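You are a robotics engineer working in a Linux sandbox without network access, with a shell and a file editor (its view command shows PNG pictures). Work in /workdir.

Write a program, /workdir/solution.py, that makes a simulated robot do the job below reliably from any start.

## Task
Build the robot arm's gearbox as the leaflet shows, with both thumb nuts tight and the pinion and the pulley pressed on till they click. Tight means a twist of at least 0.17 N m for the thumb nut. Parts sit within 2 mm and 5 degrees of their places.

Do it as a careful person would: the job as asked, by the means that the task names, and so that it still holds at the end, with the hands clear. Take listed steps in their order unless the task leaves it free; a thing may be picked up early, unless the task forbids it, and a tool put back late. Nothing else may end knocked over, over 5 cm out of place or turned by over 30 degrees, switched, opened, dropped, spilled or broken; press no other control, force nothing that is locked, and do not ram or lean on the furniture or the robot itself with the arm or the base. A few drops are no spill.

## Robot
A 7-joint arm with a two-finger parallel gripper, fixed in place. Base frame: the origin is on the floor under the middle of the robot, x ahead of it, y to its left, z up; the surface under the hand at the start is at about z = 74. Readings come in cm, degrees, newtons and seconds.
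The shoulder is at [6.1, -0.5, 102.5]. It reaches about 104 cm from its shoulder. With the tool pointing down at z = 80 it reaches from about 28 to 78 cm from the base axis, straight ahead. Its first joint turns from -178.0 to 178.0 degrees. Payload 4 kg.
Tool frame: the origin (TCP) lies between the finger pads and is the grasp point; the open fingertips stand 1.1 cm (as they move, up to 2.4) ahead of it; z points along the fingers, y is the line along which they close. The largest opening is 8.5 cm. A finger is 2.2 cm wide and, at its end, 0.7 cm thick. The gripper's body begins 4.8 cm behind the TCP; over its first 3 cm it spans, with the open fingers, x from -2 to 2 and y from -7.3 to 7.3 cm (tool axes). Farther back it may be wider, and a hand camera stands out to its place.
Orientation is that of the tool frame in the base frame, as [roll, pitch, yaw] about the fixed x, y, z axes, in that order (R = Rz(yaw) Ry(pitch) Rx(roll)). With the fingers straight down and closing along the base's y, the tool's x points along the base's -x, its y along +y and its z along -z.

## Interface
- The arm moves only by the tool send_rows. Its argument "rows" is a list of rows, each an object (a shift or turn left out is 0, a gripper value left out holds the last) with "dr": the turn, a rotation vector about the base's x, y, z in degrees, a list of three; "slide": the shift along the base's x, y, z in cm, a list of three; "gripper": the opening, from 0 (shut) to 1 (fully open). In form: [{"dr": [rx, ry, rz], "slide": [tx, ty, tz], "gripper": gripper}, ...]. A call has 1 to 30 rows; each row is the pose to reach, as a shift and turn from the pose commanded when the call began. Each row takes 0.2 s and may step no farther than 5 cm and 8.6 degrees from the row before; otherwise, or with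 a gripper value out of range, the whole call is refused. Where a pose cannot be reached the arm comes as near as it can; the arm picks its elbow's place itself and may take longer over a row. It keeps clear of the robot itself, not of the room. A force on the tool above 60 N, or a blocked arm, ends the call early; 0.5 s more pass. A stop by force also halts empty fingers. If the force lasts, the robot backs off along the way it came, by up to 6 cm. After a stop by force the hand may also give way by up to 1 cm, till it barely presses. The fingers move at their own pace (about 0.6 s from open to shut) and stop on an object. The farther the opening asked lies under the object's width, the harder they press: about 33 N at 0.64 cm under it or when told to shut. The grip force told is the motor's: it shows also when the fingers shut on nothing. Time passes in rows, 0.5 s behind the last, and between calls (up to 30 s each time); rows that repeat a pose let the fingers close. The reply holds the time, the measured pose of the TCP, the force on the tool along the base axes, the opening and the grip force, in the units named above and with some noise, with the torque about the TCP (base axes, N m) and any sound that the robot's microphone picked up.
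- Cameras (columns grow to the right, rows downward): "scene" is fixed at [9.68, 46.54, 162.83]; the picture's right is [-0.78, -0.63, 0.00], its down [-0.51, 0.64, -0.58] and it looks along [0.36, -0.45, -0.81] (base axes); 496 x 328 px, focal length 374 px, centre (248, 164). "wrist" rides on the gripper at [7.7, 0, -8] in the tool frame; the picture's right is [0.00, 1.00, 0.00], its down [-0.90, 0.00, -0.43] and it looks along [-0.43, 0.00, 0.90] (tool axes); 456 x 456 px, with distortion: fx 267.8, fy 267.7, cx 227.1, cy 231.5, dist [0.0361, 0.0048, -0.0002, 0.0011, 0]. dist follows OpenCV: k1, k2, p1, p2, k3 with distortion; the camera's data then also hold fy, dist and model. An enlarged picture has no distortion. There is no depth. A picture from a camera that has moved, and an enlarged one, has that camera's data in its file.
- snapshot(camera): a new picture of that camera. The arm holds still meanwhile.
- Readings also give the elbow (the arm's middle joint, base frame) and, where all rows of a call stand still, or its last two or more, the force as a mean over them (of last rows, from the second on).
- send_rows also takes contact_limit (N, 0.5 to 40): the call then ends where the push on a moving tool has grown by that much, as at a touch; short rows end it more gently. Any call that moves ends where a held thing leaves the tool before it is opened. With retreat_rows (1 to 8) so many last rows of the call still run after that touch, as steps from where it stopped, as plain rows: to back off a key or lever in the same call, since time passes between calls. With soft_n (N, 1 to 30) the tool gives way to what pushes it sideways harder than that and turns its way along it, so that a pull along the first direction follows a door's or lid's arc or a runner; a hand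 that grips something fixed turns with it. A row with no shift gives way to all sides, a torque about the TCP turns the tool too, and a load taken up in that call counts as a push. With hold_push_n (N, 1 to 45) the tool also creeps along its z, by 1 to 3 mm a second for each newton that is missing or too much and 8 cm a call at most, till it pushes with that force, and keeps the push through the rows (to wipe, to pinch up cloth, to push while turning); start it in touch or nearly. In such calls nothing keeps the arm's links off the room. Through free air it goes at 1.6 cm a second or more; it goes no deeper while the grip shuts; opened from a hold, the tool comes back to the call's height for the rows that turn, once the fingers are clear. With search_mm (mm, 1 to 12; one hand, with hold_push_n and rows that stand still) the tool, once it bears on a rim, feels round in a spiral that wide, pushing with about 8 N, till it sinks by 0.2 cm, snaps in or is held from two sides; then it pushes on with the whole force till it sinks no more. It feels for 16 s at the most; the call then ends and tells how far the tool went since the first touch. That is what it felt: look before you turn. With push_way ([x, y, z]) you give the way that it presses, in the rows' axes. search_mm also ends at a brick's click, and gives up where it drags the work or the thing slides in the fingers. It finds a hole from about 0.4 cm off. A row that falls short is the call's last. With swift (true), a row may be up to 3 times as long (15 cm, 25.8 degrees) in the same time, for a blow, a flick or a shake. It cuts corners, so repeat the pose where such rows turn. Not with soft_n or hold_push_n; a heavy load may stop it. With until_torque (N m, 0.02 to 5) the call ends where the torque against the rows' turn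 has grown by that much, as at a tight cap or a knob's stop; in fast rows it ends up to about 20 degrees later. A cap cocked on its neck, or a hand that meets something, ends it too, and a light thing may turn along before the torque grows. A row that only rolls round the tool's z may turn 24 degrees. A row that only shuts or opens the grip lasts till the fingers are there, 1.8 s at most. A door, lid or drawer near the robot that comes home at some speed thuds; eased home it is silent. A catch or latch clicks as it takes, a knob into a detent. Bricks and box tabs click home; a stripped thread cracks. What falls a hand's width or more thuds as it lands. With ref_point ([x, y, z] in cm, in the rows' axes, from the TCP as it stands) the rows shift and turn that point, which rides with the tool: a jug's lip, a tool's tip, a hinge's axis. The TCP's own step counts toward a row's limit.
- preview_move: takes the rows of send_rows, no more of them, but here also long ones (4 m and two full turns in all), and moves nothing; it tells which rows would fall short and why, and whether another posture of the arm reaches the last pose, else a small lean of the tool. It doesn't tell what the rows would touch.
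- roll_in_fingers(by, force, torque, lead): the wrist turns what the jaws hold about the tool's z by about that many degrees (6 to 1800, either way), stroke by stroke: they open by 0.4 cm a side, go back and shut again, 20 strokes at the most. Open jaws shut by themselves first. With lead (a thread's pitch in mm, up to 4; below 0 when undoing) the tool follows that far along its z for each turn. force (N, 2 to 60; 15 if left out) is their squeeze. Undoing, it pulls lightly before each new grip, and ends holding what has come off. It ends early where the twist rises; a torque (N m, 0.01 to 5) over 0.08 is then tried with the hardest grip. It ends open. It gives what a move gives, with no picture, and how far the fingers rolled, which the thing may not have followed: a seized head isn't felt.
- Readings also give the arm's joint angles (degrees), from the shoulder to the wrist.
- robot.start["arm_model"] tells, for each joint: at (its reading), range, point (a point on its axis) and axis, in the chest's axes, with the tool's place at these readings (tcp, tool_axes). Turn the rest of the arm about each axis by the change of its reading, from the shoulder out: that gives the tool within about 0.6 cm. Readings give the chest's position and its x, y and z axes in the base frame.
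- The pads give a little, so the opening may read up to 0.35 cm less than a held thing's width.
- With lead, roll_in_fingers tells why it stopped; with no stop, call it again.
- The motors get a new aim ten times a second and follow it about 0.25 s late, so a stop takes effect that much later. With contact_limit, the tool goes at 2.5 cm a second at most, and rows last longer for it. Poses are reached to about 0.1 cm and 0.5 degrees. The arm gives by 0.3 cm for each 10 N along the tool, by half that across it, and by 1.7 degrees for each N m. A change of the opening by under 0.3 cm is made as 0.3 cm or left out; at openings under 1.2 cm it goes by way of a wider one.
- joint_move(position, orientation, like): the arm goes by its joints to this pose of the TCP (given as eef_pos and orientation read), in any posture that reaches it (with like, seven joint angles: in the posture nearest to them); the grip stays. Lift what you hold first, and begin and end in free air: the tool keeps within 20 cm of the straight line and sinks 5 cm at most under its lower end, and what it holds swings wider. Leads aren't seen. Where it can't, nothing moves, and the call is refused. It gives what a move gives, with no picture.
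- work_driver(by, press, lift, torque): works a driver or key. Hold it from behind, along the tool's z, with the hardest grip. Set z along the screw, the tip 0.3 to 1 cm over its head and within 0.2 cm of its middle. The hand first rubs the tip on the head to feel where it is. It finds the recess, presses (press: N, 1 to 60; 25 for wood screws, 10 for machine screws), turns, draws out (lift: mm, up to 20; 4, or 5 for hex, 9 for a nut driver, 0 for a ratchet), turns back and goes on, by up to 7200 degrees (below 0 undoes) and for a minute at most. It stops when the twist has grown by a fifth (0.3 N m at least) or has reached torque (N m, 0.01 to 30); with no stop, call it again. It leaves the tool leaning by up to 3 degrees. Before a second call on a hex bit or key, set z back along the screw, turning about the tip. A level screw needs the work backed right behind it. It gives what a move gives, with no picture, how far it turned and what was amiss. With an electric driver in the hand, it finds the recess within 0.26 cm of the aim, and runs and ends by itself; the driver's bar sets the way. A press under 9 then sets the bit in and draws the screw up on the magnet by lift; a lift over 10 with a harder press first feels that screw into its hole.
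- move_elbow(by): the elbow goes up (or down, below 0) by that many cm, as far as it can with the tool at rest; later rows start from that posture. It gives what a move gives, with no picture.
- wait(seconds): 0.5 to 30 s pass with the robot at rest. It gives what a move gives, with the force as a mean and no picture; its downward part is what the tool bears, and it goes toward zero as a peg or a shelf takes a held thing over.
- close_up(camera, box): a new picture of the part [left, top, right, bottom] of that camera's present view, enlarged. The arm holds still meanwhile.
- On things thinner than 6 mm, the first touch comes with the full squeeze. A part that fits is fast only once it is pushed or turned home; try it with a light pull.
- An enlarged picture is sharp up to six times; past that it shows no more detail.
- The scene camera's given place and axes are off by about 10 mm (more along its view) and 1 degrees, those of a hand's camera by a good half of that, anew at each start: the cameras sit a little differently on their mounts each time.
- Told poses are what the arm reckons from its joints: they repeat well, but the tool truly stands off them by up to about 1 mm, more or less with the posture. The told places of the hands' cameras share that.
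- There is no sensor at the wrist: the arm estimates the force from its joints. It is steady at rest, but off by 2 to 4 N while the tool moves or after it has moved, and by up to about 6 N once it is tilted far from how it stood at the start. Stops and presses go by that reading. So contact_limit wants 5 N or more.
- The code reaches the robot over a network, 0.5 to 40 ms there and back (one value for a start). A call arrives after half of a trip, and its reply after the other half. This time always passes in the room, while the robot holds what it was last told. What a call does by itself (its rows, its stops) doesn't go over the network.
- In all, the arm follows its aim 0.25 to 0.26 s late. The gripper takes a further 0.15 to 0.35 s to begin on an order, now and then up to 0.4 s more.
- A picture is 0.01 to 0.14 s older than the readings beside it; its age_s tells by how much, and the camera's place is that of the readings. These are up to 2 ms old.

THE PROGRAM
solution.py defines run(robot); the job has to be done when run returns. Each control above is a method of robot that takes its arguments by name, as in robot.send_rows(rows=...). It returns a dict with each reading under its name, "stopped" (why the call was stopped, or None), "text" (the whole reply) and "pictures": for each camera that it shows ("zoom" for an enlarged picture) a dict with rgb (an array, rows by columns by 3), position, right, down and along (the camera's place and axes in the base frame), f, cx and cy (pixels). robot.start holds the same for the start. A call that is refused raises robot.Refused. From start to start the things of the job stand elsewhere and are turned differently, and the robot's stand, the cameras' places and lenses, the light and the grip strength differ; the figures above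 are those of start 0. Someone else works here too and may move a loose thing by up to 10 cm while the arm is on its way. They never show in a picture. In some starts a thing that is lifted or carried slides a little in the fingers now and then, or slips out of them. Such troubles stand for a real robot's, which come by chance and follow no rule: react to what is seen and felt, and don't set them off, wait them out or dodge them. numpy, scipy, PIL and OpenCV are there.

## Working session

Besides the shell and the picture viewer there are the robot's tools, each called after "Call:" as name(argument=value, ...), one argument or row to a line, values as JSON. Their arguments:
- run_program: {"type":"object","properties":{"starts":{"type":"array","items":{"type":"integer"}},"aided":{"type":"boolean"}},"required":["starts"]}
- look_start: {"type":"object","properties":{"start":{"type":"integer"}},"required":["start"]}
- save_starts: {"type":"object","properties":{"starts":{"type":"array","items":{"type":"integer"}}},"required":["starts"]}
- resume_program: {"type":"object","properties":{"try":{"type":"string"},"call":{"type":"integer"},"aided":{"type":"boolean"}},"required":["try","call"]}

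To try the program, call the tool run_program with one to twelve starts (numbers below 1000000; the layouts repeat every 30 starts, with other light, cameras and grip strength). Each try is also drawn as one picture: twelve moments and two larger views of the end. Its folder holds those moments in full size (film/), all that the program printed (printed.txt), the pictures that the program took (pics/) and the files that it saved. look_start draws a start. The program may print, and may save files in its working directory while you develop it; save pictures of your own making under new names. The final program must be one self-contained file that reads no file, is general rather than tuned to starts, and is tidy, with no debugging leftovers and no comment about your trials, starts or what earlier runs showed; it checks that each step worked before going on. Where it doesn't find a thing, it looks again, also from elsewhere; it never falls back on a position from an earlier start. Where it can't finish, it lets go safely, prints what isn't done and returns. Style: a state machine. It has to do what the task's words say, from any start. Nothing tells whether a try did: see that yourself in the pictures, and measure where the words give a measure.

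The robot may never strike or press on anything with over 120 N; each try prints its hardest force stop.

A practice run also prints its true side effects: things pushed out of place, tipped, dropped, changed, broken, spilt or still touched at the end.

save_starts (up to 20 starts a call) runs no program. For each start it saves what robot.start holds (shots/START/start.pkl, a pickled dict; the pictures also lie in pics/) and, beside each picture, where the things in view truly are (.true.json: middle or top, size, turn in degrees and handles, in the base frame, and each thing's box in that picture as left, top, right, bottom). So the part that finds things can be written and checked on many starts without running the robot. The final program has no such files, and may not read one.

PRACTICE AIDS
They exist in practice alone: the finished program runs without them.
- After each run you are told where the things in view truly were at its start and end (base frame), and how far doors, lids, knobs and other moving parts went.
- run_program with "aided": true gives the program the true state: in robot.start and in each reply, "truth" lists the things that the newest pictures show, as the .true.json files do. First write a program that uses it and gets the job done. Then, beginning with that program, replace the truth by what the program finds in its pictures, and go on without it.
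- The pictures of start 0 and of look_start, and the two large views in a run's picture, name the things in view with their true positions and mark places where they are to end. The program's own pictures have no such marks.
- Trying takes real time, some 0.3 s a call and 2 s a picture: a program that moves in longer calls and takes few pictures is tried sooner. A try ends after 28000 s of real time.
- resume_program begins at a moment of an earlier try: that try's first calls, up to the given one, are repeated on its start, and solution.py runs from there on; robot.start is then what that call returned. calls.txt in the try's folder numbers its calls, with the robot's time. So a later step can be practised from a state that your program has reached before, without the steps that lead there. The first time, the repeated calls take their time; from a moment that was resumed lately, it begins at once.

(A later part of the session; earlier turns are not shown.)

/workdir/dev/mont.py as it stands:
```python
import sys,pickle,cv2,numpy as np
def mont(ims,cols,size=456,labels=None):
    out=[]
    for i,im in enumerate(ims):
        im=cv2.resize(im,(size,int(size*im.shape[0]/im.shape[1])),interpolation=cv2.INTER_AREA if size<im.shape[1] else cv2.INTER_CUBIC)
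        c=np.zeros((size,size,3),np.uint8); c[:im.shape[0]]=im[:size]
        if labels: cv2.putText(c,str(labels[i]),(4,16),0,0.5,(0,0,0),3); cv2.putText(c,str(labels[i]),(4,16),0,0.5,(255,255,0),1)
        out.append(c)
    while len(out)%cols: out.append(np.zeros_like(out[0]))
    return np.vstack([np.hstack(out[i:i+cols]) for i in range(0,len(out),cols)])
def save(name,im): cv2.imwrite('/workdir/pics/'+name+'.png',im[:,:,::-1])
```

View /workdir/pics/a.png

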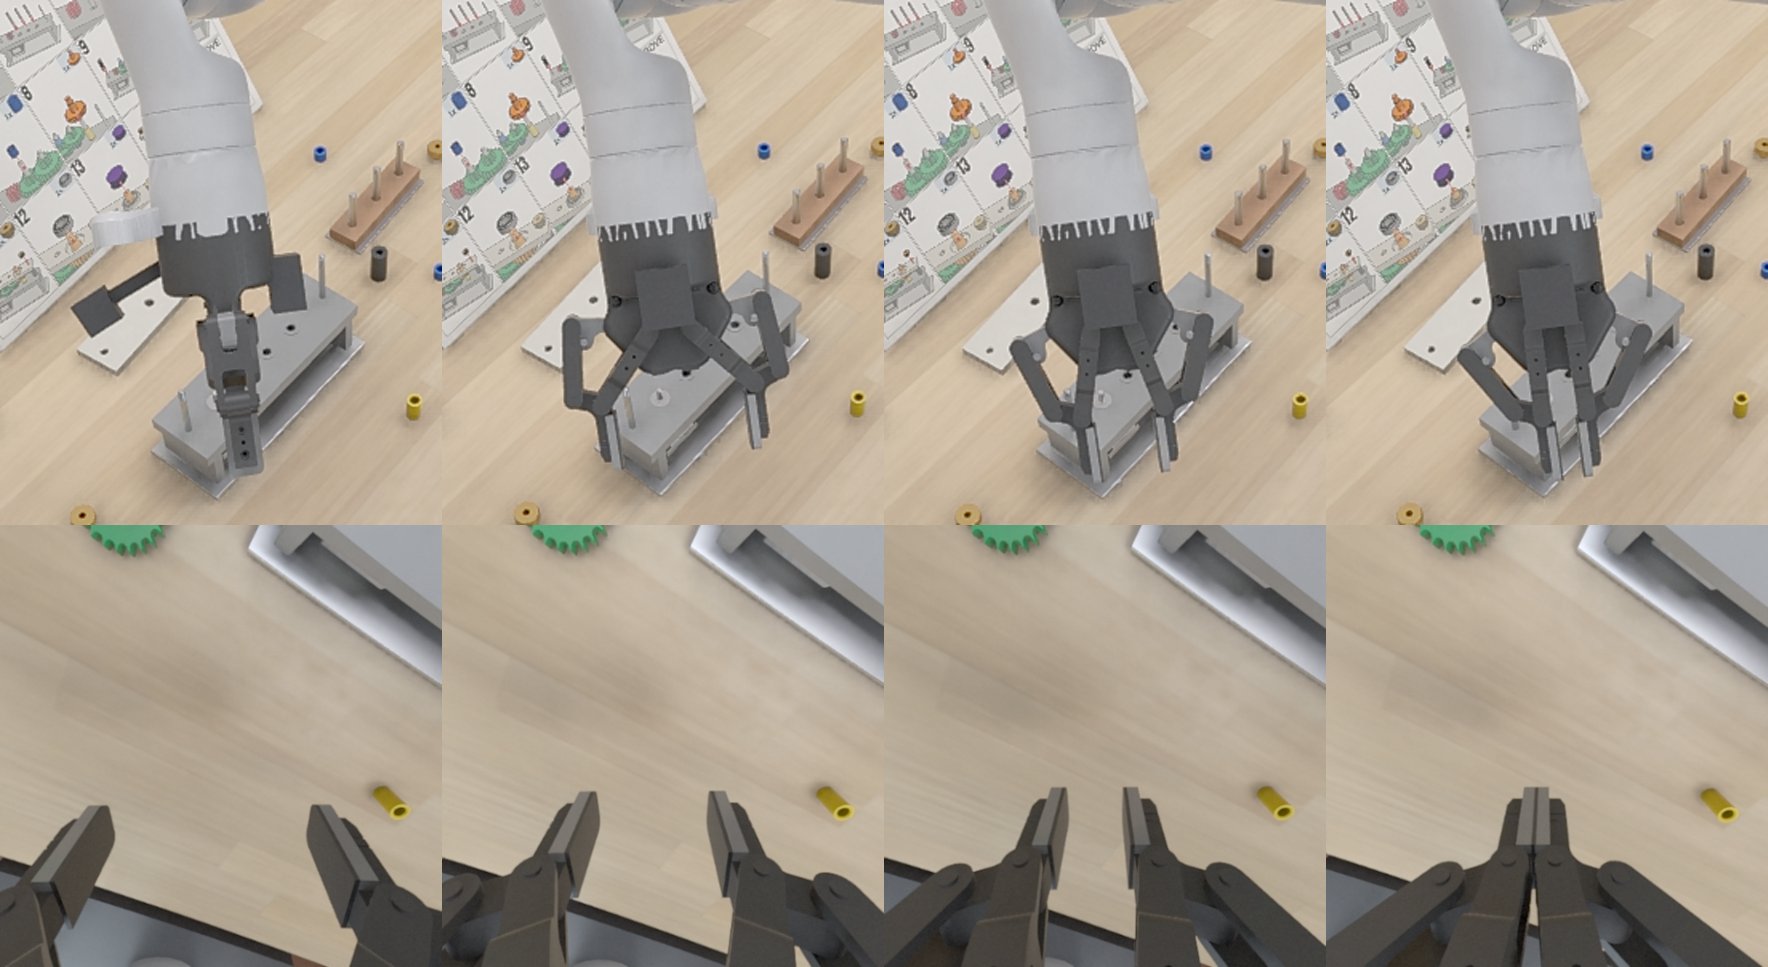

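```bash
cd /workdir
cat > dev/p0_base.py <<'EOF'
"""Builds the gearbox of the leaflet with the wrist camera and a parallel gripper.

Lengths are in cm, angles in degrees and forces in newtons, in the robot's base frame.
"""
import math
from dataclasses import dataclass, field

import cv2
import numpy as np
from scipy.optimize import least_squares
from scipy.spatial.transform import Rotation

TABLE = 74.0
UP = np.array([0.0, 0.0, 1.0])


class Trouble(Exception):
    """A step cannot be done."""


# ---------------------------------------------------------------- geometry

def turn(vector):
    """The rotation matrix of a rotation vector."""
    return cv2.Rodrigues(np.radians(np.asarray(vector, float)))[0]


def turn_vector(matrix):
    return Rotation.from_matrix(matrix).as_rotvec(degrees=True)


def wrap(angle, period=360.0):
    return (angle + period / 2) % period - period / 2


def heading(angle):
    return np.array([math.cos(math.radians(angle)), math.sin(math.radians(angle)), 0.0])


def bearing_of(vector):
    return math.degrees(math.atan2(vector[1], vector[0]))


def at_height(point, z):
    return np.array([point[0], point[1], z], float)


def apart(a, b):
    """The distance of two points as seen from above."""
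    return math.hypot(a[0] - b[0], a[1] - b[1])


def unit(vector):
    return vector / np.linalg.norm(vector, axis=-1, keepdims=True)


def hand_axes(yaw, lean=0.0):
    """Tool axes with the camera toward yaw and the fingers leaning that way, closing level."""
    along = heading(yaw)
    return np.column_stack([along, np.cross(-UP, along), -UP]) @ turn([0, lean, 0])

EOF
cat > dev/p1_arm.py <<'EOF'

# ---------------------------------------------------------------- the arm

SHOULDER = np.array([6.1, 0.0, 102.5])
UPPER_ARM, FOREARM, HAND_LENGTH = 42.08, 31.43, 30.95
FULL_OPENING = 8.5


def azimuth(point):
    return bearing_of(np.asarray(point) - SHOULDER)


def tip_reach(opening):
    """How far the fingertips stand ahead of the TCP."""
    return float(np.interp(opening, [0, 1.7, 2.6, 3.8, 5.1, 6.8, 8.5],
                           [2.38, 2.42, 2.39, 2.29, 2.08, 1.66, 1.09]))


def posture(position, axes):
    """Joint angles with the elbow up for this pose, or None if it is not well within reach."""
    span = position - HAND_LENGTH * axes[:, 2] - SHOULDER
    length = np.linalg.norm(span)
    if not 26.0 < length < 72.3 or math.hypot(span[0], span[1]) < 16.0:
        return None
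    swing = bearing_of(span)
    rise = math.asin(span[2] / length) + math.acos(
        (UPPER_ARM ** 2 + length ** 2 - FOREARM ** 2) / (2 * UPPER_ARM * length))
    upper = math.cos(rise) * heading(swing) + math.sin(rise) * UP
    fore = unit(span - UPPER_ARM * upper)
    side = heading(swing + 90)
    wrist = np.column_stack([np.cross(side, fore), side, fore]).T @ axes
    joints = np.array([swing, 90 - math.degrees(rise), 0.0, math.degrees(math.acos(upper @ fore)),
                       -bearing_of(wrist[:, 2]), math.degrees(math.acos(np.clip(wrist[2, 2], -1, 1))),
                       wrap(180 - math.degrees(math.atan2(wrist[2, 1], -wrist[2, 0])))])
    if abs(joints[4]) > 80 or not 8 < joints[5] < 113 or abs(joints[6]) > 158:
        return None
    return joints


class Arm:
    """Moves the hand to absolute poses and keeps the latest readings."""

    def __init__(self, robot):
        self.robot = robot
        self.heard = []
        self.read(robot.start)
        self.aim, self.aim_axes = self.position.copy(), self.axes.copy()

    def read(self, reply):
        self.reply = reply
        self.position = np.array(reply["eef_pos"], float)
        self.axes = Rotation.from_euler("xyz", reply["orientation"], degrees=True).as_matrix()
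        self.force = np.array(reply["force"], float)
        self.width = reply["width"]
        self.joints = np.array(reply["joint angles"], float)
        self.stopped = reply["stopped"]
        return reply

    @property
    def yaw(self):
        """The way the camera side points, counted so that the wrist never passes its stop."""
        middle = self.joints[0] + self.joints[6]
        return middle + wrap(bearing_of(self.axes[:, 1]) + 90 - middle)

    @property
    def lean(self):
        return math.degrees(math.atan2(self.axes[2, 0], -self.axes[2, 2]))

    def trust_readings(self, share=1.0):
        """Draws the pose believed to be commanded toward the measured one."""
        self.aim = self.aim + share * (self.position - self.aim)
        self.aim_axes = turn(share * turn_vector(self.axes @ self.aim_axes.T)) @ self.aim_axes

    def follow(self, poses, opening=None, **options):
        """Runs through poses, one a row; says whether all were run."""
        while poses:
            batch, poses = poses[:30], poses[30:]
            rows = []
            for position, axes in batch:
                rows.append({"slide": (position - self.aim).tolist(),
                             "dr": turn_vector(axes @ self.aim_axes.T).tolist()})
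                if opening is not None:
                    rows[-1]["gripper"] = min(max(opening / FULL_OPENING, 0.0), 1.0)
            self.read(self.robot.send_rows(rows=rows, **options))
            if self.stopped:
                line = batch[-1][0] - self.aim
                gone = (self.position - self.aim) @ line / max(line @ line, 1e-9)
                self.aim = self.aim + gone * line
                if np.linalg.norm(self.aim - self.position) > 0.3:
                    self.aim = self.position.copy()
                if np.linalg.norm(turn_vector(batch[-1][1] @ self.aim_axes.T)) > 1.0:
                    self.aim_axes = self.axes.copy()
                return False
            self.aim, self.aim_axes = batch[-1]
        return True

    def line(self, position, axes=None, step=4.5, opening=None, **options):
        """A straight move with the shortest turn."""
        axes = self.aim_axes if axes is None else axes
        shift, twist = np.asarray(position, float) - self.aim, turn_vector(axes @ self.aim_axes.T)
        count = max(1, math.ceil(np.linalg.norm(shift) / step), math.ceil(np.linalg.norm(twist) / 8))
        return self.follow([(self.aim + shift * k / count, turn(twist * k / count) @ self.aim_axes)
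                            for k in range(1, count + 1)], opening, **options)

    def swing(self, position, yaw, lean=0.0, opening=None):
        """A move through free air, round the robot's base, turning within the wrist's range."""
        position = np.asarray(position, float)
        yaw = azimuth(position) + wrap(yaw - azimuth(position))
        start = np.array([azimuth(self.aim), apart(self.aim, SHOULDER), self.aim[2], self.yaw, self.lean])
        change = np.array([azimuth(position), apart(position, SHOULDER), position[2], yaw, lean]) - start
        arc = math.radians(change[0]) * max(start[1], start[1] + change[1])
        count = max(1, math.ceil(np.linalg.norm([arc, change[1], change[2]]) / 4.5),
                    math.ceil(math.hypot(change[3], change[4]) / 7.5))
        poses = []
        for k in range(1, count + 1):
            around, out, z, way, tip = start + change * k / count
            poses.append((at_height(SHOULDER + out * heading(around), z), hand_axes(way, tip)))
        parts = math.ceil(count / 22)
        done = all(self.follow(poses[count * k // parts:count * (k + 1) // parts], opening)
                   for k in range(parts))
        self.trust_readings(0.3 if np.linalg.norm(self.position - self.aim) < 0.3 else 0.0)
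        return done

    def unfold(self, position, yaw, lean):
        """Takes up the elbow-up posture that all later moves keep."""
        axes = hand_axes(yaw, lean)
        self.read(self.robot.joint_move(
            position=np.asarray(position, float).tolist(), like=posture(position, axes).tolist(),
            orientation=Rotation.from_matrix(axes).as_euler("xyz", degrees=True).tolist()))
        self.trust_readings()

    def grip(self, opening):
        self.read(self.robot.send_rows(rows=[{"gripper": min(max(opening / FULL_OPENING, 0.0), 1.0)}]))

EOF
cat > dev/e3.py <<'EOF'
import pickle
CAM_P=np.array([7.7,0,-8.0]); CAM_R=np.array([[0,1,0],[-.9026,0,-.4305],[-.4305,0,.9026]]).T
def run(robot):
    a=Arm(robot); log=[]
    T={}
    def note(r):
        for t in r.get('truth') or []: T[(t['name'],tuple(t['centre']))]=t
    note(robot.start)
    def pic(tag,box):
        r=robot.close_up(camera='wrist',box=box); note(r); log.append((tag,r['pictures']['zoom'],a.reply))
    st=[(-25,34,8),(5,34,8),(38,34,8),(48,62,20),(28,62,20),(6,62,20),(-18,62,20)]
    for k,(az,r,lean) in enumerate(st):
        p=at_height(SHOULDER+r*heading(az),108)
        if k==0: a.unfold(p,az,lean)
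        else: a.swing(p,az,lean)
        print(a.stopped,a.position-p,a.joints,posture(p,hand_axes(az,lean)).round(1),a.yaw,a.lean)
        pic('survey',[0,0,250,250]); pic('survey',[206,0,456,250])
    F=[t for t in T.values() if t['name']=='gearbox frame'][0]
    H=at_height(F['centre'],80.3)+1.2*heading(F['yaw'])
    az=azimuth(H)
    for rel,h,lean,back in [(-135,14,0,1),(-45,9,0,2),(45,14,0,1),(135,9,0,2),(90,28,0,-4),(-30,13,-18,2),(0,13,20,2)]:
        yaw=az+rel; p=H+[0,0,h]-back*heading(yaw)
        a.swing(p,yaw,lean); print(a.stopped,a.position-p,a.joints,posture(p,hand_axes(yaw,lean)))
        c=CAM_R.T@(a.axes.T@(H-a.position)-CAM_P); u,v=227.1+267.8*c[0]/c[2],231.5+267.8*c[1]/c[2]; w=267.8*6.5/c[2]
        u=min(max(u,w),456-w); v=min(max(v,w),456-w)
        pic('cal',[u-w,v-w,u+w,v+w])
    pickle.dump((log,list(T.values()),robot.start['pictures']),open('log.pkl','wb'))
EOF
cat dev/p0_base.py dev/p1_arm.py dev/e3.py > solution.py
```

```text
(no output)
```

Call:
run_program(
  starts=[15],
  aided=true,
)

```text
start 15: the program ran to its end; ended at 44 s after 35 calls; force stops 0; side effects: none; picture: runs/007_start15/film.png
truly, at the start (base frame, cm): gearbox frame middle [45.3, 8.4, 80.0], turned -166.0 degrees; steel axle middle [64.0, -3.5, 77.3], turned -101.0 degrees; steel axle middle [63.1, -7.8, 77.3], turned -101.0 degrees; steel axle middle [62.3, -12.1, 77.3], turned -101.0 degrees; double gear middle [47.7, 34.0, 75.1], turned -165.0 degrees; double gear middle [87.2, 36.3, 75.1], turned -5.0 degrees; output gear middle [66.5, 37.1, 76.0], turned -105.0 degrees; short spacer middle [50.4, 19.9, 74.6], turned 94.0 degrees; short spacer middle [54.9, -11.1, 74.6], turned -26.0 degrees; long spacer middle [41.9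, -11.9, 75.2], turned -44.0 degrees; pillar middle [69.2, -5.9, 75.8], turned 28.0 degrees; pillar middle [47.2, -19.9, 75.8], turned 82.0 degrees; gearbox bridge middle [69.8, 14.7, 74.5], turned -94.0 degrees; ball bearing middle [60.0, 5.0, 74.5], turned -3.0 degrees; motor pinion middle [71.7, 43.5, 74.7], turned -25.0 degrees; thumb nut middle [72.3, -15.0, 74.7], turned 168.0 degrees
truly, at the end (base frame, cm): gearbox frame middle [45.3, 8.4, 80.0], turned -166.0 degrees; steel axle middle [64.0, -3.5, 77.3], turned -101.0 degrees; steel axle middle [63.1, -7.8, 77.3], turned -101.0 degrees; steel axle middle [62.3, -12.1, 77.3], turned -101.0 degrees; double gear middle [47.7, 34.0, 75.1], turned -165.0 degrees; double gear middle [87.2, 36.3, 75.1], turned -5.0 degrees; output gear middle [66.5, 37.1, 76.0], turned -105.0 degrees; short spacer middle [50.4, 19.9, 74.6], turned 94.0 degrees; short spacer middle [54.9, -11.1, 74.6], turned -26.0 degrees; long spacer middle [41.9, -11.9, 75.2], turned -44.0 degrees; pillar middle [69.2, -5.9, 75.8], turned 28.0 degrees; pillar middle [47.2, -19.9, 75.8], turned 82.0 degrees; gearbox bridge middle [69.8, 14.7, 74.5], turned -94.0 degrees; ball bearing middle [60.0, 5.0, 74.5], turned -3.0 degrees; motor pinion middle [71.7, 43.5, 74.7], turned -25.0 degrees; thumb nut middle [72.3, -15.0, 74.7], turned 168.0 degrees
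None [-0.01446476 -0.0009791   0.02      ] [-12.1  -1.8  12.8 102.5   0.3  71.4  -0.5] [-25.   -1.6   0.  102.4   0.   71.2   0. ] -25.286255531703922 7.900011880481733
None [ 0.00938026  0.07670475 -0.04      ] [ 2.500e+00 -1.500e+00 -2.300e+00  1.024e+02 -1.000e-01  7.100e+01
  4.000e-01] [  5.   -1.6   0.  102.4   0.   71.2   0. ] 5.199999999999983 8.099999999999998
None [ 0.08763438 -0.10249016  0.        ] [ 18.3  -1.  -18.6 101.7  -0.4  71.3   1.4] [ 38.   -1.6   0.  102.4  -0.   71.2   0. ] 38.18625553170391 7.900011880481735
None [ 0.09390241  0.06502082 -0.02      ] [ 36.   30.6 -21.7  64.7  13.4  66.9  -7.8] [48.  28.5  0.  65.9 -0.  65.6  0. ] 48.33403798557892 19.9000279300851
None [-0.07275076  0.09276311  0.02      ] [ 19.5  29.5 -15.5  65.4   9.8  66.   -5.8] [28.  28.5  0.  65.9  0.  65.6  0. ] 28.23126781489186 20.100112654109218
None [-0.08035751  0.00923528  0.04      ] [ 1.1 29.  -8.5 65.4  5.2 66.  -3.3] [ 6.  28.5  0.  65.9  0.  65.6  0. ] 5.899999999999995 20.000000000000007
None [0.06449599 0.01905365 0.03      ] [-18.8  28.6  -1.   65.7   0.2  65.6   0.2] [-18.   28.5   0.   65.9  -0.   65.6   0. ] -17.63094011315213 20.200113118754345
None [ 0.0202426   0.00129385 -0.01      ] [  25.9   18.7   17.3  105.    -6.7   57.4 -128.6] [  13.05901779   18.4018772     0.          104.72920905   -0.
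   56.86891376 -136.02303768]
None [ 0.00237971 -0.01791826 -0.05      ] [ 12.1  20.6  -2.6 113.    1.5  46.3 -48.6] [ 14.19707631  20.49622502   0.         113.08211572  -0.
  46.42165926 -47.1610962 ]
None [ 0.02846714 -0.03068131  0.02      ] [ -6.7  18.6 -22.5 106.3   8.4  56.8  37.6] [ 10.97506036  16.7326222    0.         107.2076906   -0.
  56.0596872   46.06091975]
None [-0.04366997 -0.05146919 -0.08      ] [-20.5  30.6 -43.4 106.8  25.8  52.9 112.3] [ 10.02641184  23.52435793   0.         107.99171578  -0.
  48.48392629 137.00956827]
None [0.01845847 0.02823889 0.02      ] [-12.5  14.5 -39.3  86.4   9.1  82.1  74.7] [17.90835439 10.95765012  0.         87.38966195 -0.         81.65268794
 84.12762572]
None [ 0.01685564 -0.01653312 -0.1       ] [ -1.3  28.3 -12.1  95.2  -3.   73.1 -27.1] [  7.27826638  27.25974198   0.          95.85632119  -7.90331969
  73.41189408 -21.88148161]
None [ 0.01038856 -0.01264193 -0.02      ] [ -3.9   6.2 -17.1 128.5   5.   25.9  -4.7] [ 1.20359801e+01  5.28484051e+00  0.00000000e+00  1.29184644e+02
 -3.20983215e-15  2.55305154e+01  0.00000000e+00]
```

```bash
cd /workdir; python3 -c "
import sys; sys.path.insert(0,'dev')
from mont import *
L,T,S=pickle.load(open('runs/007_start15/log.pkl','rb'))
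save('a',mont([x[1]['rgb'] for x in L],7,250))
"
```

```text
(no output)
```

View /workdir/pics/a.png

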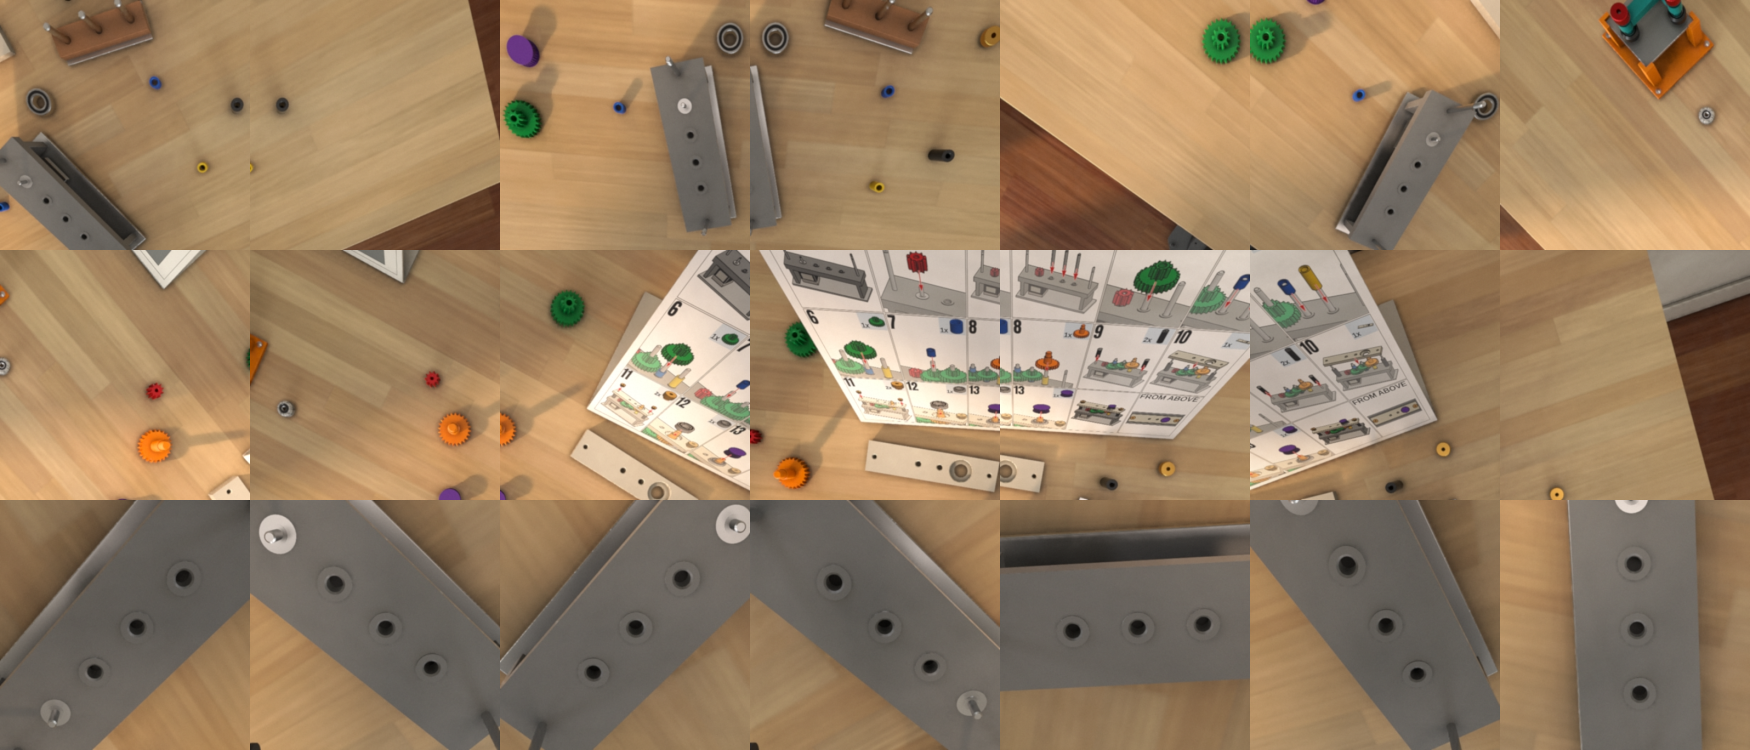

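```bash
cd /workdir; cat > dev/e3.py <<'EOF'
import pickle
CAM_P=np.array([7.7,0,-8.0]); CAM_R=np.array([[0,1,0],[-.9026,0,-.4305],[-.4305,0,.9026]]).T
def run(robot):
    a=Arm(robot); log=[]
    T={}; seen=set()
    def note(r):
        for t in r.get('truth') or []: T[(t['name'],tuple(t['centre']))]=t
    note(robot.start)
    def pic(tag,box):
        r=robot.close_up(camera='wrist',box=box); note(r); log.append((tag,r['pictures']['zoom'],a.reply))
    def pix(P):
        c=CAM_R.T@(a.axes.T@(P-a.position)-CAM_P); return 227.1+267.8*c[0]/c[2],231.5+267.8*c[1]/c[2],c[2]
    st=[(-24,36,11),(6,36,11),(38,36,11),(48,56,23),(26,56,23),(4,56,23),(-18,56,23)]
    for k,(az,r,lean) in enumerate(st):
        p=at_height(SHOULDER+r*heading(az),110)
        if k==0: a.unfold(p,az,lean)
        else: a.swing(p,az,lean)
        r=robot.snapshot(camera='wrist'); note(r); log.append(('survey',r['pictures']['wrist'],a.reply))
        for key,t in list(T.items()):
            if key in seen or t['name'] in('gearbox frame','gearbox bridge','motor shaft','axle rack') or t['size'][0]>6: continue
            u,v,d=pix(np.array(t['centre'])); w=max(38,267.8*5.5/d)
            if 60<u<396 and 38<v<270:
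                seen.add(key); u=min(max(u,w),456-w); v=min(max(v,w),456-w); pic(key,[u-w,v-w,u+w,v+w])
    F=[t for t in T.values() if t['name']=='gearbox frame'][0]
    H=at_height(F['centre'],80.3)+1.2*heading(F['yaw'])
    az=azimuth(H)
    for rel,h,lean,back in [(-135,14,0,1),(-45,9,0,2),(45,14,0,1),(135,9,0,2),(90,28,0,-4),(-30,13,-18,2),(0,13,15,2)]:
        yaw=az+rel; p=H+[0,0,h]-back*heading(yaw)
        a.swing(p,yaw,lean)
        if a.stopped: print(a.stopped)
        u,v,d=pix(H); w=267.8*6.5/d
        u=min(max(u,w),456-w); v=min(max(v,w),456-w)
        pic('cal',[u-w,v-w,u+w,v+w])
    pickle.dump((log,list(T.values()),robot.start['pictures']),open('log.pkl','wb'))
EOF
cat dev/p0_base.py dev/p1_arm.py dev/e3.py > solution.py
```

```text
(no output)
```

Call:
run_program(
  starts=[4,9,10,15,17,8],
  aided=true,
)

```text
start 4: the program ran to its end; ended at 39 s after 42 calls; force stops 0; side effects: none; picture: runs/008_start4/film.png
truly, at the start (base frame, cm): gearbox frame middle [56.9, 3.8, 80.0], turned -2.0 degrees; steel axle middle [61.8, -4.1, 77.3], turned -90.0 degrees; steel axle middle [61.8, -8.5, 77.3], turned -90.0 degrees; steel axle middle [61.9, -12.9, 77.3], turned -90.0 degrees; double gear middle [48.7, 20.7, 75.1], turned -61.0 degrees; double gear middle [53.9, 31.3, 75.1], turned -106.0 degrees; output gear middle [59.5, 40.8, 76.0], turned 156.0 degrees; short spacer middle [66.3, 15.7, 74.6], turned 30.0 degrees; short spacer middle [71.7, -24.7, 74.6], turned 134.0 degrees; long spacer middle [70.9, -32.4, 75.2], turned 149.0 degrees; pillar middle [49.4, -15.5, 75.8], turned 142.0 degrees; pillar middle [51.1, -6.7, 75.8], turned -53.0 degrees; gearbox bridge middle [72.6, 6.6, 74.5], turned -91.0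 degrees; ball bearing middle [60.7, 14.3, 74.5], turned 26.0 degrees; motor pinion middle [84.9, 28.6, 74.7], turned -69.0 degrees; thumb nut middle [46.8, -4.4, 74.7], turned -162.0 degrees
truly, at the end (base frame, cm): gearbox frame middle [56.9, 3.8, 80.0], turned -2.0 degrees; steel axle middle [61.8, -4.1, 77.3], turned -90.0 degrees; steel axle middle [61.8, -8.5, 77.3], turned -90.0 degrees; steel axle middle [61.9, -12.9, 77.3], turned -90.0 degrees; double gear middle [48.7, 20.7, 75.1], turned -61.0 degrees; double gear middle [53.9, 31.3, 75.1], turned -106.0 degrees; output gear middle [59.5, 40.8, 76.0], turned 156.0 degrees; short spacer middle [66.3, 15.7, 74.6], turned 30.0 degrees; short spacer middle [71.7, -24.7, 74.6], turned 134.0 degrees; long spacer middle [70.9, -32.4, 75.2], turned 149.0 degrees; pillar middle [49.4, -15.5, 75.8], turned 142.0 degrees; pillar middle [51.1, -6.7, 75.8], turned -53.0 degrees; gearbox bridge middle [72.6, 6.6, 74.5], turned -91.0 degrees; ball bearing middle [60.7, 14.3, 74.5], turned 26.0 degrees; motor pinion middle [84.9, 28.6, 74.7], turned -69.0 degrees; thumb nut middle [46.8, -4.4, 74.7], turned -162.0 degrees

start 9: the program ran to its end; ended at 39 s after 42 calls; force stops 0; side effects: none; picture: runs/008_start9/film.png
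truly, at the start (base frame, cm): gearbox frame middle [52.5, 13.0, 80.0], turned -90.0 degrees; steel axle middle [49.2, -6.2, 77.3], turned -94.0 degrees; steel axle middle [48.9, -10.6, 77.3], turned -94.0 degrees; steel axle middle [48.6, -15.0, 77.3], turned -94.0 degrees; double gear middle [51.3, 32.5, 75.1], turned 86.0 degrees; double gear middle [39.3, 11.2, 75.1], turned 119.0 degrees; output gear middle [63.4, 46.2, 76.0], turned -144.0 degrees; short spacer middle [37.3, -9.5, 74.6], turned 145.0 degrees; short spacer middle [44.7, 4.8, 74.6], turned 74.0 degrees; long spacer middle [60.6, -0.2, 75.2], turned 166.0 degrees; pillar middle [66.1, -1.1, 75.8], turned 20.0 degrees; pillar middle [73.4, 6.8, 75.8], turned -1.0 degrees; gearbox bridge middle [64.2, 14.5, 74.5], turned -92.0 degrees; ball bearing middle [66.5, 39.0, 74.5], turned -4.0 degrees; motor pinion middle [47.8, 41.3, 74.7], turned -39.0 degrees; thumb nut middle [77.9, -11.8, 74.7], turned 168.0 degrees
truly, at the end (base frame, cm): gearbox frame middle [52.5, 13.0, 80.0], turned -90.0 degrees; steel axle middle [49.2, -6.2, 77.3], turned -94.0 degrees; steel axle middle [48.9, -10.6, 77.3], turned -94.0 degrees; steel axle middle [48.6, -15.0, 77.3], turned -94.0 degrees; double gear middle [51.3, 32.5, 75.1], turned 86.0 degrees; double gear middle [39.3, 11.2, 75.1], turned 119.0 degrees; output gear middle [63.4, 46.2, 76.0], turned -144.0 degrees; short spacer middle [37.3, -9.5, 74.6], turned 145.0 degrees; short spacer middle [44.7, 4.8, 74.6], turned 74.0 degrees; long spacer middle [60.6, -0.2, 75.2], turned 166.0 degrees; pillar middle [66.1, -1.1, 75.8], turned 20.0 degrees; pillar middle [73.4, 6.8, 75.8], turned -1.0 degrees; gearbox bridge middle [64.2, 14.5, 74.5],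 turned -92.0 degrees; ball bearing middle [66.5, 39.0, 74.5], turned -4.0 degrees; motor pinion middle [47.8, 41.3, 74.7], turned -39.0 degrees; thumb nut middle [77.9, -11.8, 74.7], turned 168.0 degrees

start 10: the program ran to its end; ended at 40 s after 42 calls; force stops 0; side effects: none; picture: runs/008_start10/film.png
truly, at the start (base frame, cm): gearbox frame middle [60.2, 8.5, 80.0], turned 89.0 degrees; steel axle middle [54.3, -10.1, 77.3], turned -104.0 degrees; steel axle middle [53.3, -14.4, 77.3], turned -104.0 degrees; steel axle middle [52.2, -18.7, 77.3], turned -104.0 degrees; double gear middle [43.8, 5.0, 75.1], turned -81.0 degrees; double gear middle [56.5, 27.1, 75.1], turned -158.0 degrees; output gear middle [83.2, 38.4, 76.0], turned -49.0 degrees; short spacer middle [37.9, -12.6, 74.6], turned 17.0 degrees; short spacer middle [51.7, 8.6, 74.6], turned -13.0 degrees; long spacer middle [68.9, -5.4, 75.2], turned 167.0 degrees; pillar middle [59.5, -19.4, 75.8], turned -68.0 degrees; pillar middle [73.4, -20.9, 75.8], turned 110.0 degrees; gearbox bridge middle [71.0, 8.0, 74.5], turned -90.0 degrees; ball bearing middle [47.9, 19.9, 74.5], turned 62.0 degrees; motor pinion middle [64.6, 32.0, 74.7], turned 56.0 degrees; thumb nut middle [69.1, -16.3, 74.7], turned -22.0 degrees
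truly, at the end (base frame, cm): gearbox frame middle [60.2, 8.5, 80.0], turned 89.0 degrees; steel axle middle [54.3, -10.1, 77.3], turned -104.0 degrees; steel axle middle [53.3, -14.4, 77.3], turned -104.0 degrees; steel axle middle [52.2, -18.7, 77.3], turned -104.0 degrees; double gear middle [43.8, 5.0, 75.1], turned -81.0 degrees; double gear middle [56.5, 27.1, 75.1], turned -158.0 degrees; output gear middle [83.2, 38.4, 76.0], turned -49.0 degrees; short spacer middle [37.9, -12.6, 74.6], turned 17.0 degrees; short spacer middle [51.7, 8.6, 74.6], turned -13.0 degrees; long spacer middle [68.9, -5.4, 75.2], turned 167.0 degrees; pillar middle [59.5, -19.4, 75.8], turned -68.0 degrees; gearbox bridge middle [71.0, 8.0, 74.5], turned -90.0 degrees; ball bearing middle [47.9, 19.9, 74.5], turned 62.0 degrees; motor pinion middle [64.6, 32.0, 74.7], turned 56.0 degrees; thumb nut middle [69.1, -16.3, 74.7], turned -22.0 degrees; thumb nut middle [41.9, -16.8, 74.7], turned 107.0 degrees

start 15: the program ran to its end; ended at 42 s after 42 calls; force stops 0; side effects: none; picture: runs/008_start15/film.png
truly, at the start (base frame, cm): gearbox frame middle [45.3, 8.4, 80.0], turned -166.0 degrees; steel axle middle [64.0, -3.5, 77.3], turned -101.0 degrees; steel axle middle [63.1, -7.8, 77.3], turned -101.0 degrees; steel axle middle [62.3, -12.1, 77.3], turned -101.0 degrees; double gear middle [47.7, 34.0, 75.1], turned -165.0 degrees; double gear middle [87.2, 36.3, 75.1], turned -5.0 degrees; output gear middle [66.5, 37.1, 76.0], turned -105.0 degrees; short spacer middle [50.4, 19.9, 74.6], turned 94.0 degrees; short spacer middle [54.9, -11.1, 74.6], turned -26.0 degrees; long spacer middle [41.9, -11.9, 75.2], turned -44.0 degrees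; pillar middle [69.2, -5.9, 75.8], turned 28.0 degrees; pillar middle [47.2, -19.9, 75.8], turned 82.0 degrees; gearbox bridge middle [69.8, 14.7, 74.5], turned -94.0 degrees; ball bearing middle [60.0, 5.0, 74.5], turned -3.0 degrees; motor pinion middle [71.7, 43.5, 74.7], turned -25.0 degrees; thumb nut middle [72.3, -15.0, 74.7], turned 168.0 degrees
truly, at the end (base frame, cm): gearbox frame middle [45.3, 8.4, 80.0], turned -166.0 degrees; steel axle middle [64.0, -3.5, 77.3], turned -101.0 degrees; steel axle middle [63.1, -7.8, 77.3], turned -101.0 degrees; steel axle middle [62.3, -12.1, 77.3], turned -101.0 degrees; double gear middle [47.7, 34.0, 75.1], turned -165.0 degrees; double gear middle [87.2, 36.3, 75.1], turned -5.0 degrees; output gear middle [66.5, 37.1, 76.0], turned -105.0 degrees; short spacer middle [50.4, 19.9, 74.6], turned 94.0 degrees; short spacer middle [54.9, -11.1, 74.6], turned -26.0 degrees; long spacer middle [41.9, -11.9, 75.2], turned -44.0 degrees; pillar middle [69.2, -5.9, 75.8], turned 28.0 degrees; pillar middle [47.2, -19.9, 75.8], turned 82.0 degrees; gearbox bridge middle [69.8, 14.7, 74.5], turned -94.0 degrees; ball bearing middle [60.0, 5.0, 74.5], turned -3.0 degrees; motor pinion middle [71.7, 43.5, 74.7], turned -25.0 degrees; thumb nut middle [72.3, -15.0, 74.7], turned 168.0 degrees

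start 17: the program ran to its end; ended at 43 s after 42 calls; force stops 0; side effects: none; picture: runs/008_start17/film.png
truly, at the start (base frame, cm): gearbox frame middle [43.5, 10.9, 80.0], turned 171.0 degrees; steel axle middle [37.3, -2.0, 77.3], turned -68.0 degrees; steel axle middle [38.9, -6.1, 77.3], turned -68.0 degrees; steel axle middle [40.5, -10.2, 77.3], turned -68.0 degrees; double gear middle [53.4, 24.9, 75.1], turned -20.0 degrees; double gear middle [44.0, 41.0, 75.1], turned -113.0 degrees; output gear middle [59.2, 52.9, 76.0], turned -107.0 degrees; short spacer middle [57.2, 8.7, 74.6], turned 105.0 degrees; short spacer middle [50.8, 19.0, 74.6], turned -63.0 degrees; long spacer middle [68.6, -1.5, 75.2], turned -123.0 degrees; pillar middle [60.4, 23.4, 75.8], turned 35.0 degrees; pillar middle [68.3, -12.9, 75.8], turned 97.0 degrees; gearbox bridge middle [53.9, -21.0, 74.5], turned 106.0 degrees; ball bearing middle [64.7, 14.4, 74.5], turned -128.0 degrees; motor pinion middle [34.4, 22.2, 74.7], turned -118.0 degrees; thumb nut middle [64.5, -5.8, 74.7], turned -130.0 degrees
truly, at the end (base frame, cm): gearbox frame middle [43.5, 10.9, 80.0], turned 171.0 degrees; steel axle middle [37.3, -2.0, 77.3], turned -68.0 degrees; steel axle middle [38.9, -6.1, 77.3], turned -68.0 degrees; steel axle middle [40.5, -10.2, 77.3], turned -68.0 degrees; double gear middle [53.4, 24.9, 75.1], turned -20.0 degrees; output gear middle [59.2, 52.9, 76.0], turned -107.0 degrees; short spacer middle [57.2, 8.7, 74.6], turned 105.0 degrees; short spacer middle [50.8, 19.0, 74.6], turned -63.0 degrees; long spacer middle [68.6, -1.5, 75.2], turned -123.0 degrees; pillar middle [60.4, 23.4, 75.8], turned 35.0 degrees; pillar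 middle [68.3, -12.9, 75.8], turned 97.0 degrees; gearbox bridge middle [53.9, -21.0, 74.5], turned 106.0 degrees; ball bearing middle [64.7, 14.4, 74.5], turned -128.0 degrees; motor pinion middle [34.4, 22.2, 74.7], turned -118.0 degrees; thumb nut middle [64.5, -5.8, 74.7], turned -130.0 degrees; thumb nut middle [56.9, 31.1, 74.7], turned 85.0 degrees

start 8: the program ran to its end; ended at 42 s after 42 calls; force stops 0; side effects: none; picture: runs/008_start8/film.png
truly, at the start (base frame, cm): gearbox frame middle [48.4, 35.3, 80.0], turned 176.0 degrees; steel axle middle [54.7, -10.6, 77.3], turned -78.0 degrees; steel axle middle [55.6, -14.9, 77.3], turned -78.0 degrees; steel axle middle [56.5, -19.3, 77.3], turned -78.0 degrees; double gear middle [51.7, 13.2, 75.1], turned 157.0 degrees; double gear middle [34.5, 20.3, 75.1], turned -83.0 degrees; output gear middle [51.1, 3.4, 76.0], turned -75.0 degrees; short spacer middle [46.1, -7.8, 74.6], turned 144.0 degrees; short spacer middle [70.5, -12.7, 74.6], turned -2.0 degrees; long spacer middle [65.4, -19.3, 75.2], turned 134.0 degrees; pillar middle [49.5, -25.7, 75.8], turned -123.0 degrees; pillar middle [72.7, 1.4, 75.8], turned 99.0 degrees; gearbox bridge middle [62.3, 13.5, 74.5], turned -95.0 degrees; ball bearing middle [35.8, 5.7, 74.5], turned 112.0 degrees; motor pinion middle [71.6, 21.0, 74.7], turned 140.0 degrees; thumb nut middle [66.4, -7.9, 74.7], turned -15.0 degrees
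truly, at the end (base frame, cm): gearbox frame middle [48.4, 35.3, 80.0], turned 176.0 degrees; double gear middle [51.7, 13.2, 75.1], turned 157.0 degrees; double gear middle [34.5, 20.3, 75.1], turned -83.0 degrees; output gear middle [51.1, 3.4, 76.0], turned -75.0 degrees; short spacer middle [70.5, -12.7, 74.6], turned -2.0 degrees; pillar middle [72.7, 1.4, 75.8], turned 99.0 degrees; gearbox bridge middle [62.3, 13.5, 74.5], turned -95.0 degrees; ball bearing middle [35.8, 5.7, 74.5], turned 112.0 degrees; motor pinion middle [71.6, 21.0, 74.7], turned 140.0 degrees; belt pulley middle [52.5, 23.2, 74.7], turned -49.0 degrees; motor shaft middle [54.0, 34.9, 80.9], turned to 0.0 degrees (shut 0.0, open 360.0); worn white wheel middle [52.0, 52.0, 74.5], turned -90.0 degrees
truly, parts that move: motor shaft turns from 0 (shut) to 360 (open) degrees: 0 at the start, 0 to 0 on the way, 0 at the end
```

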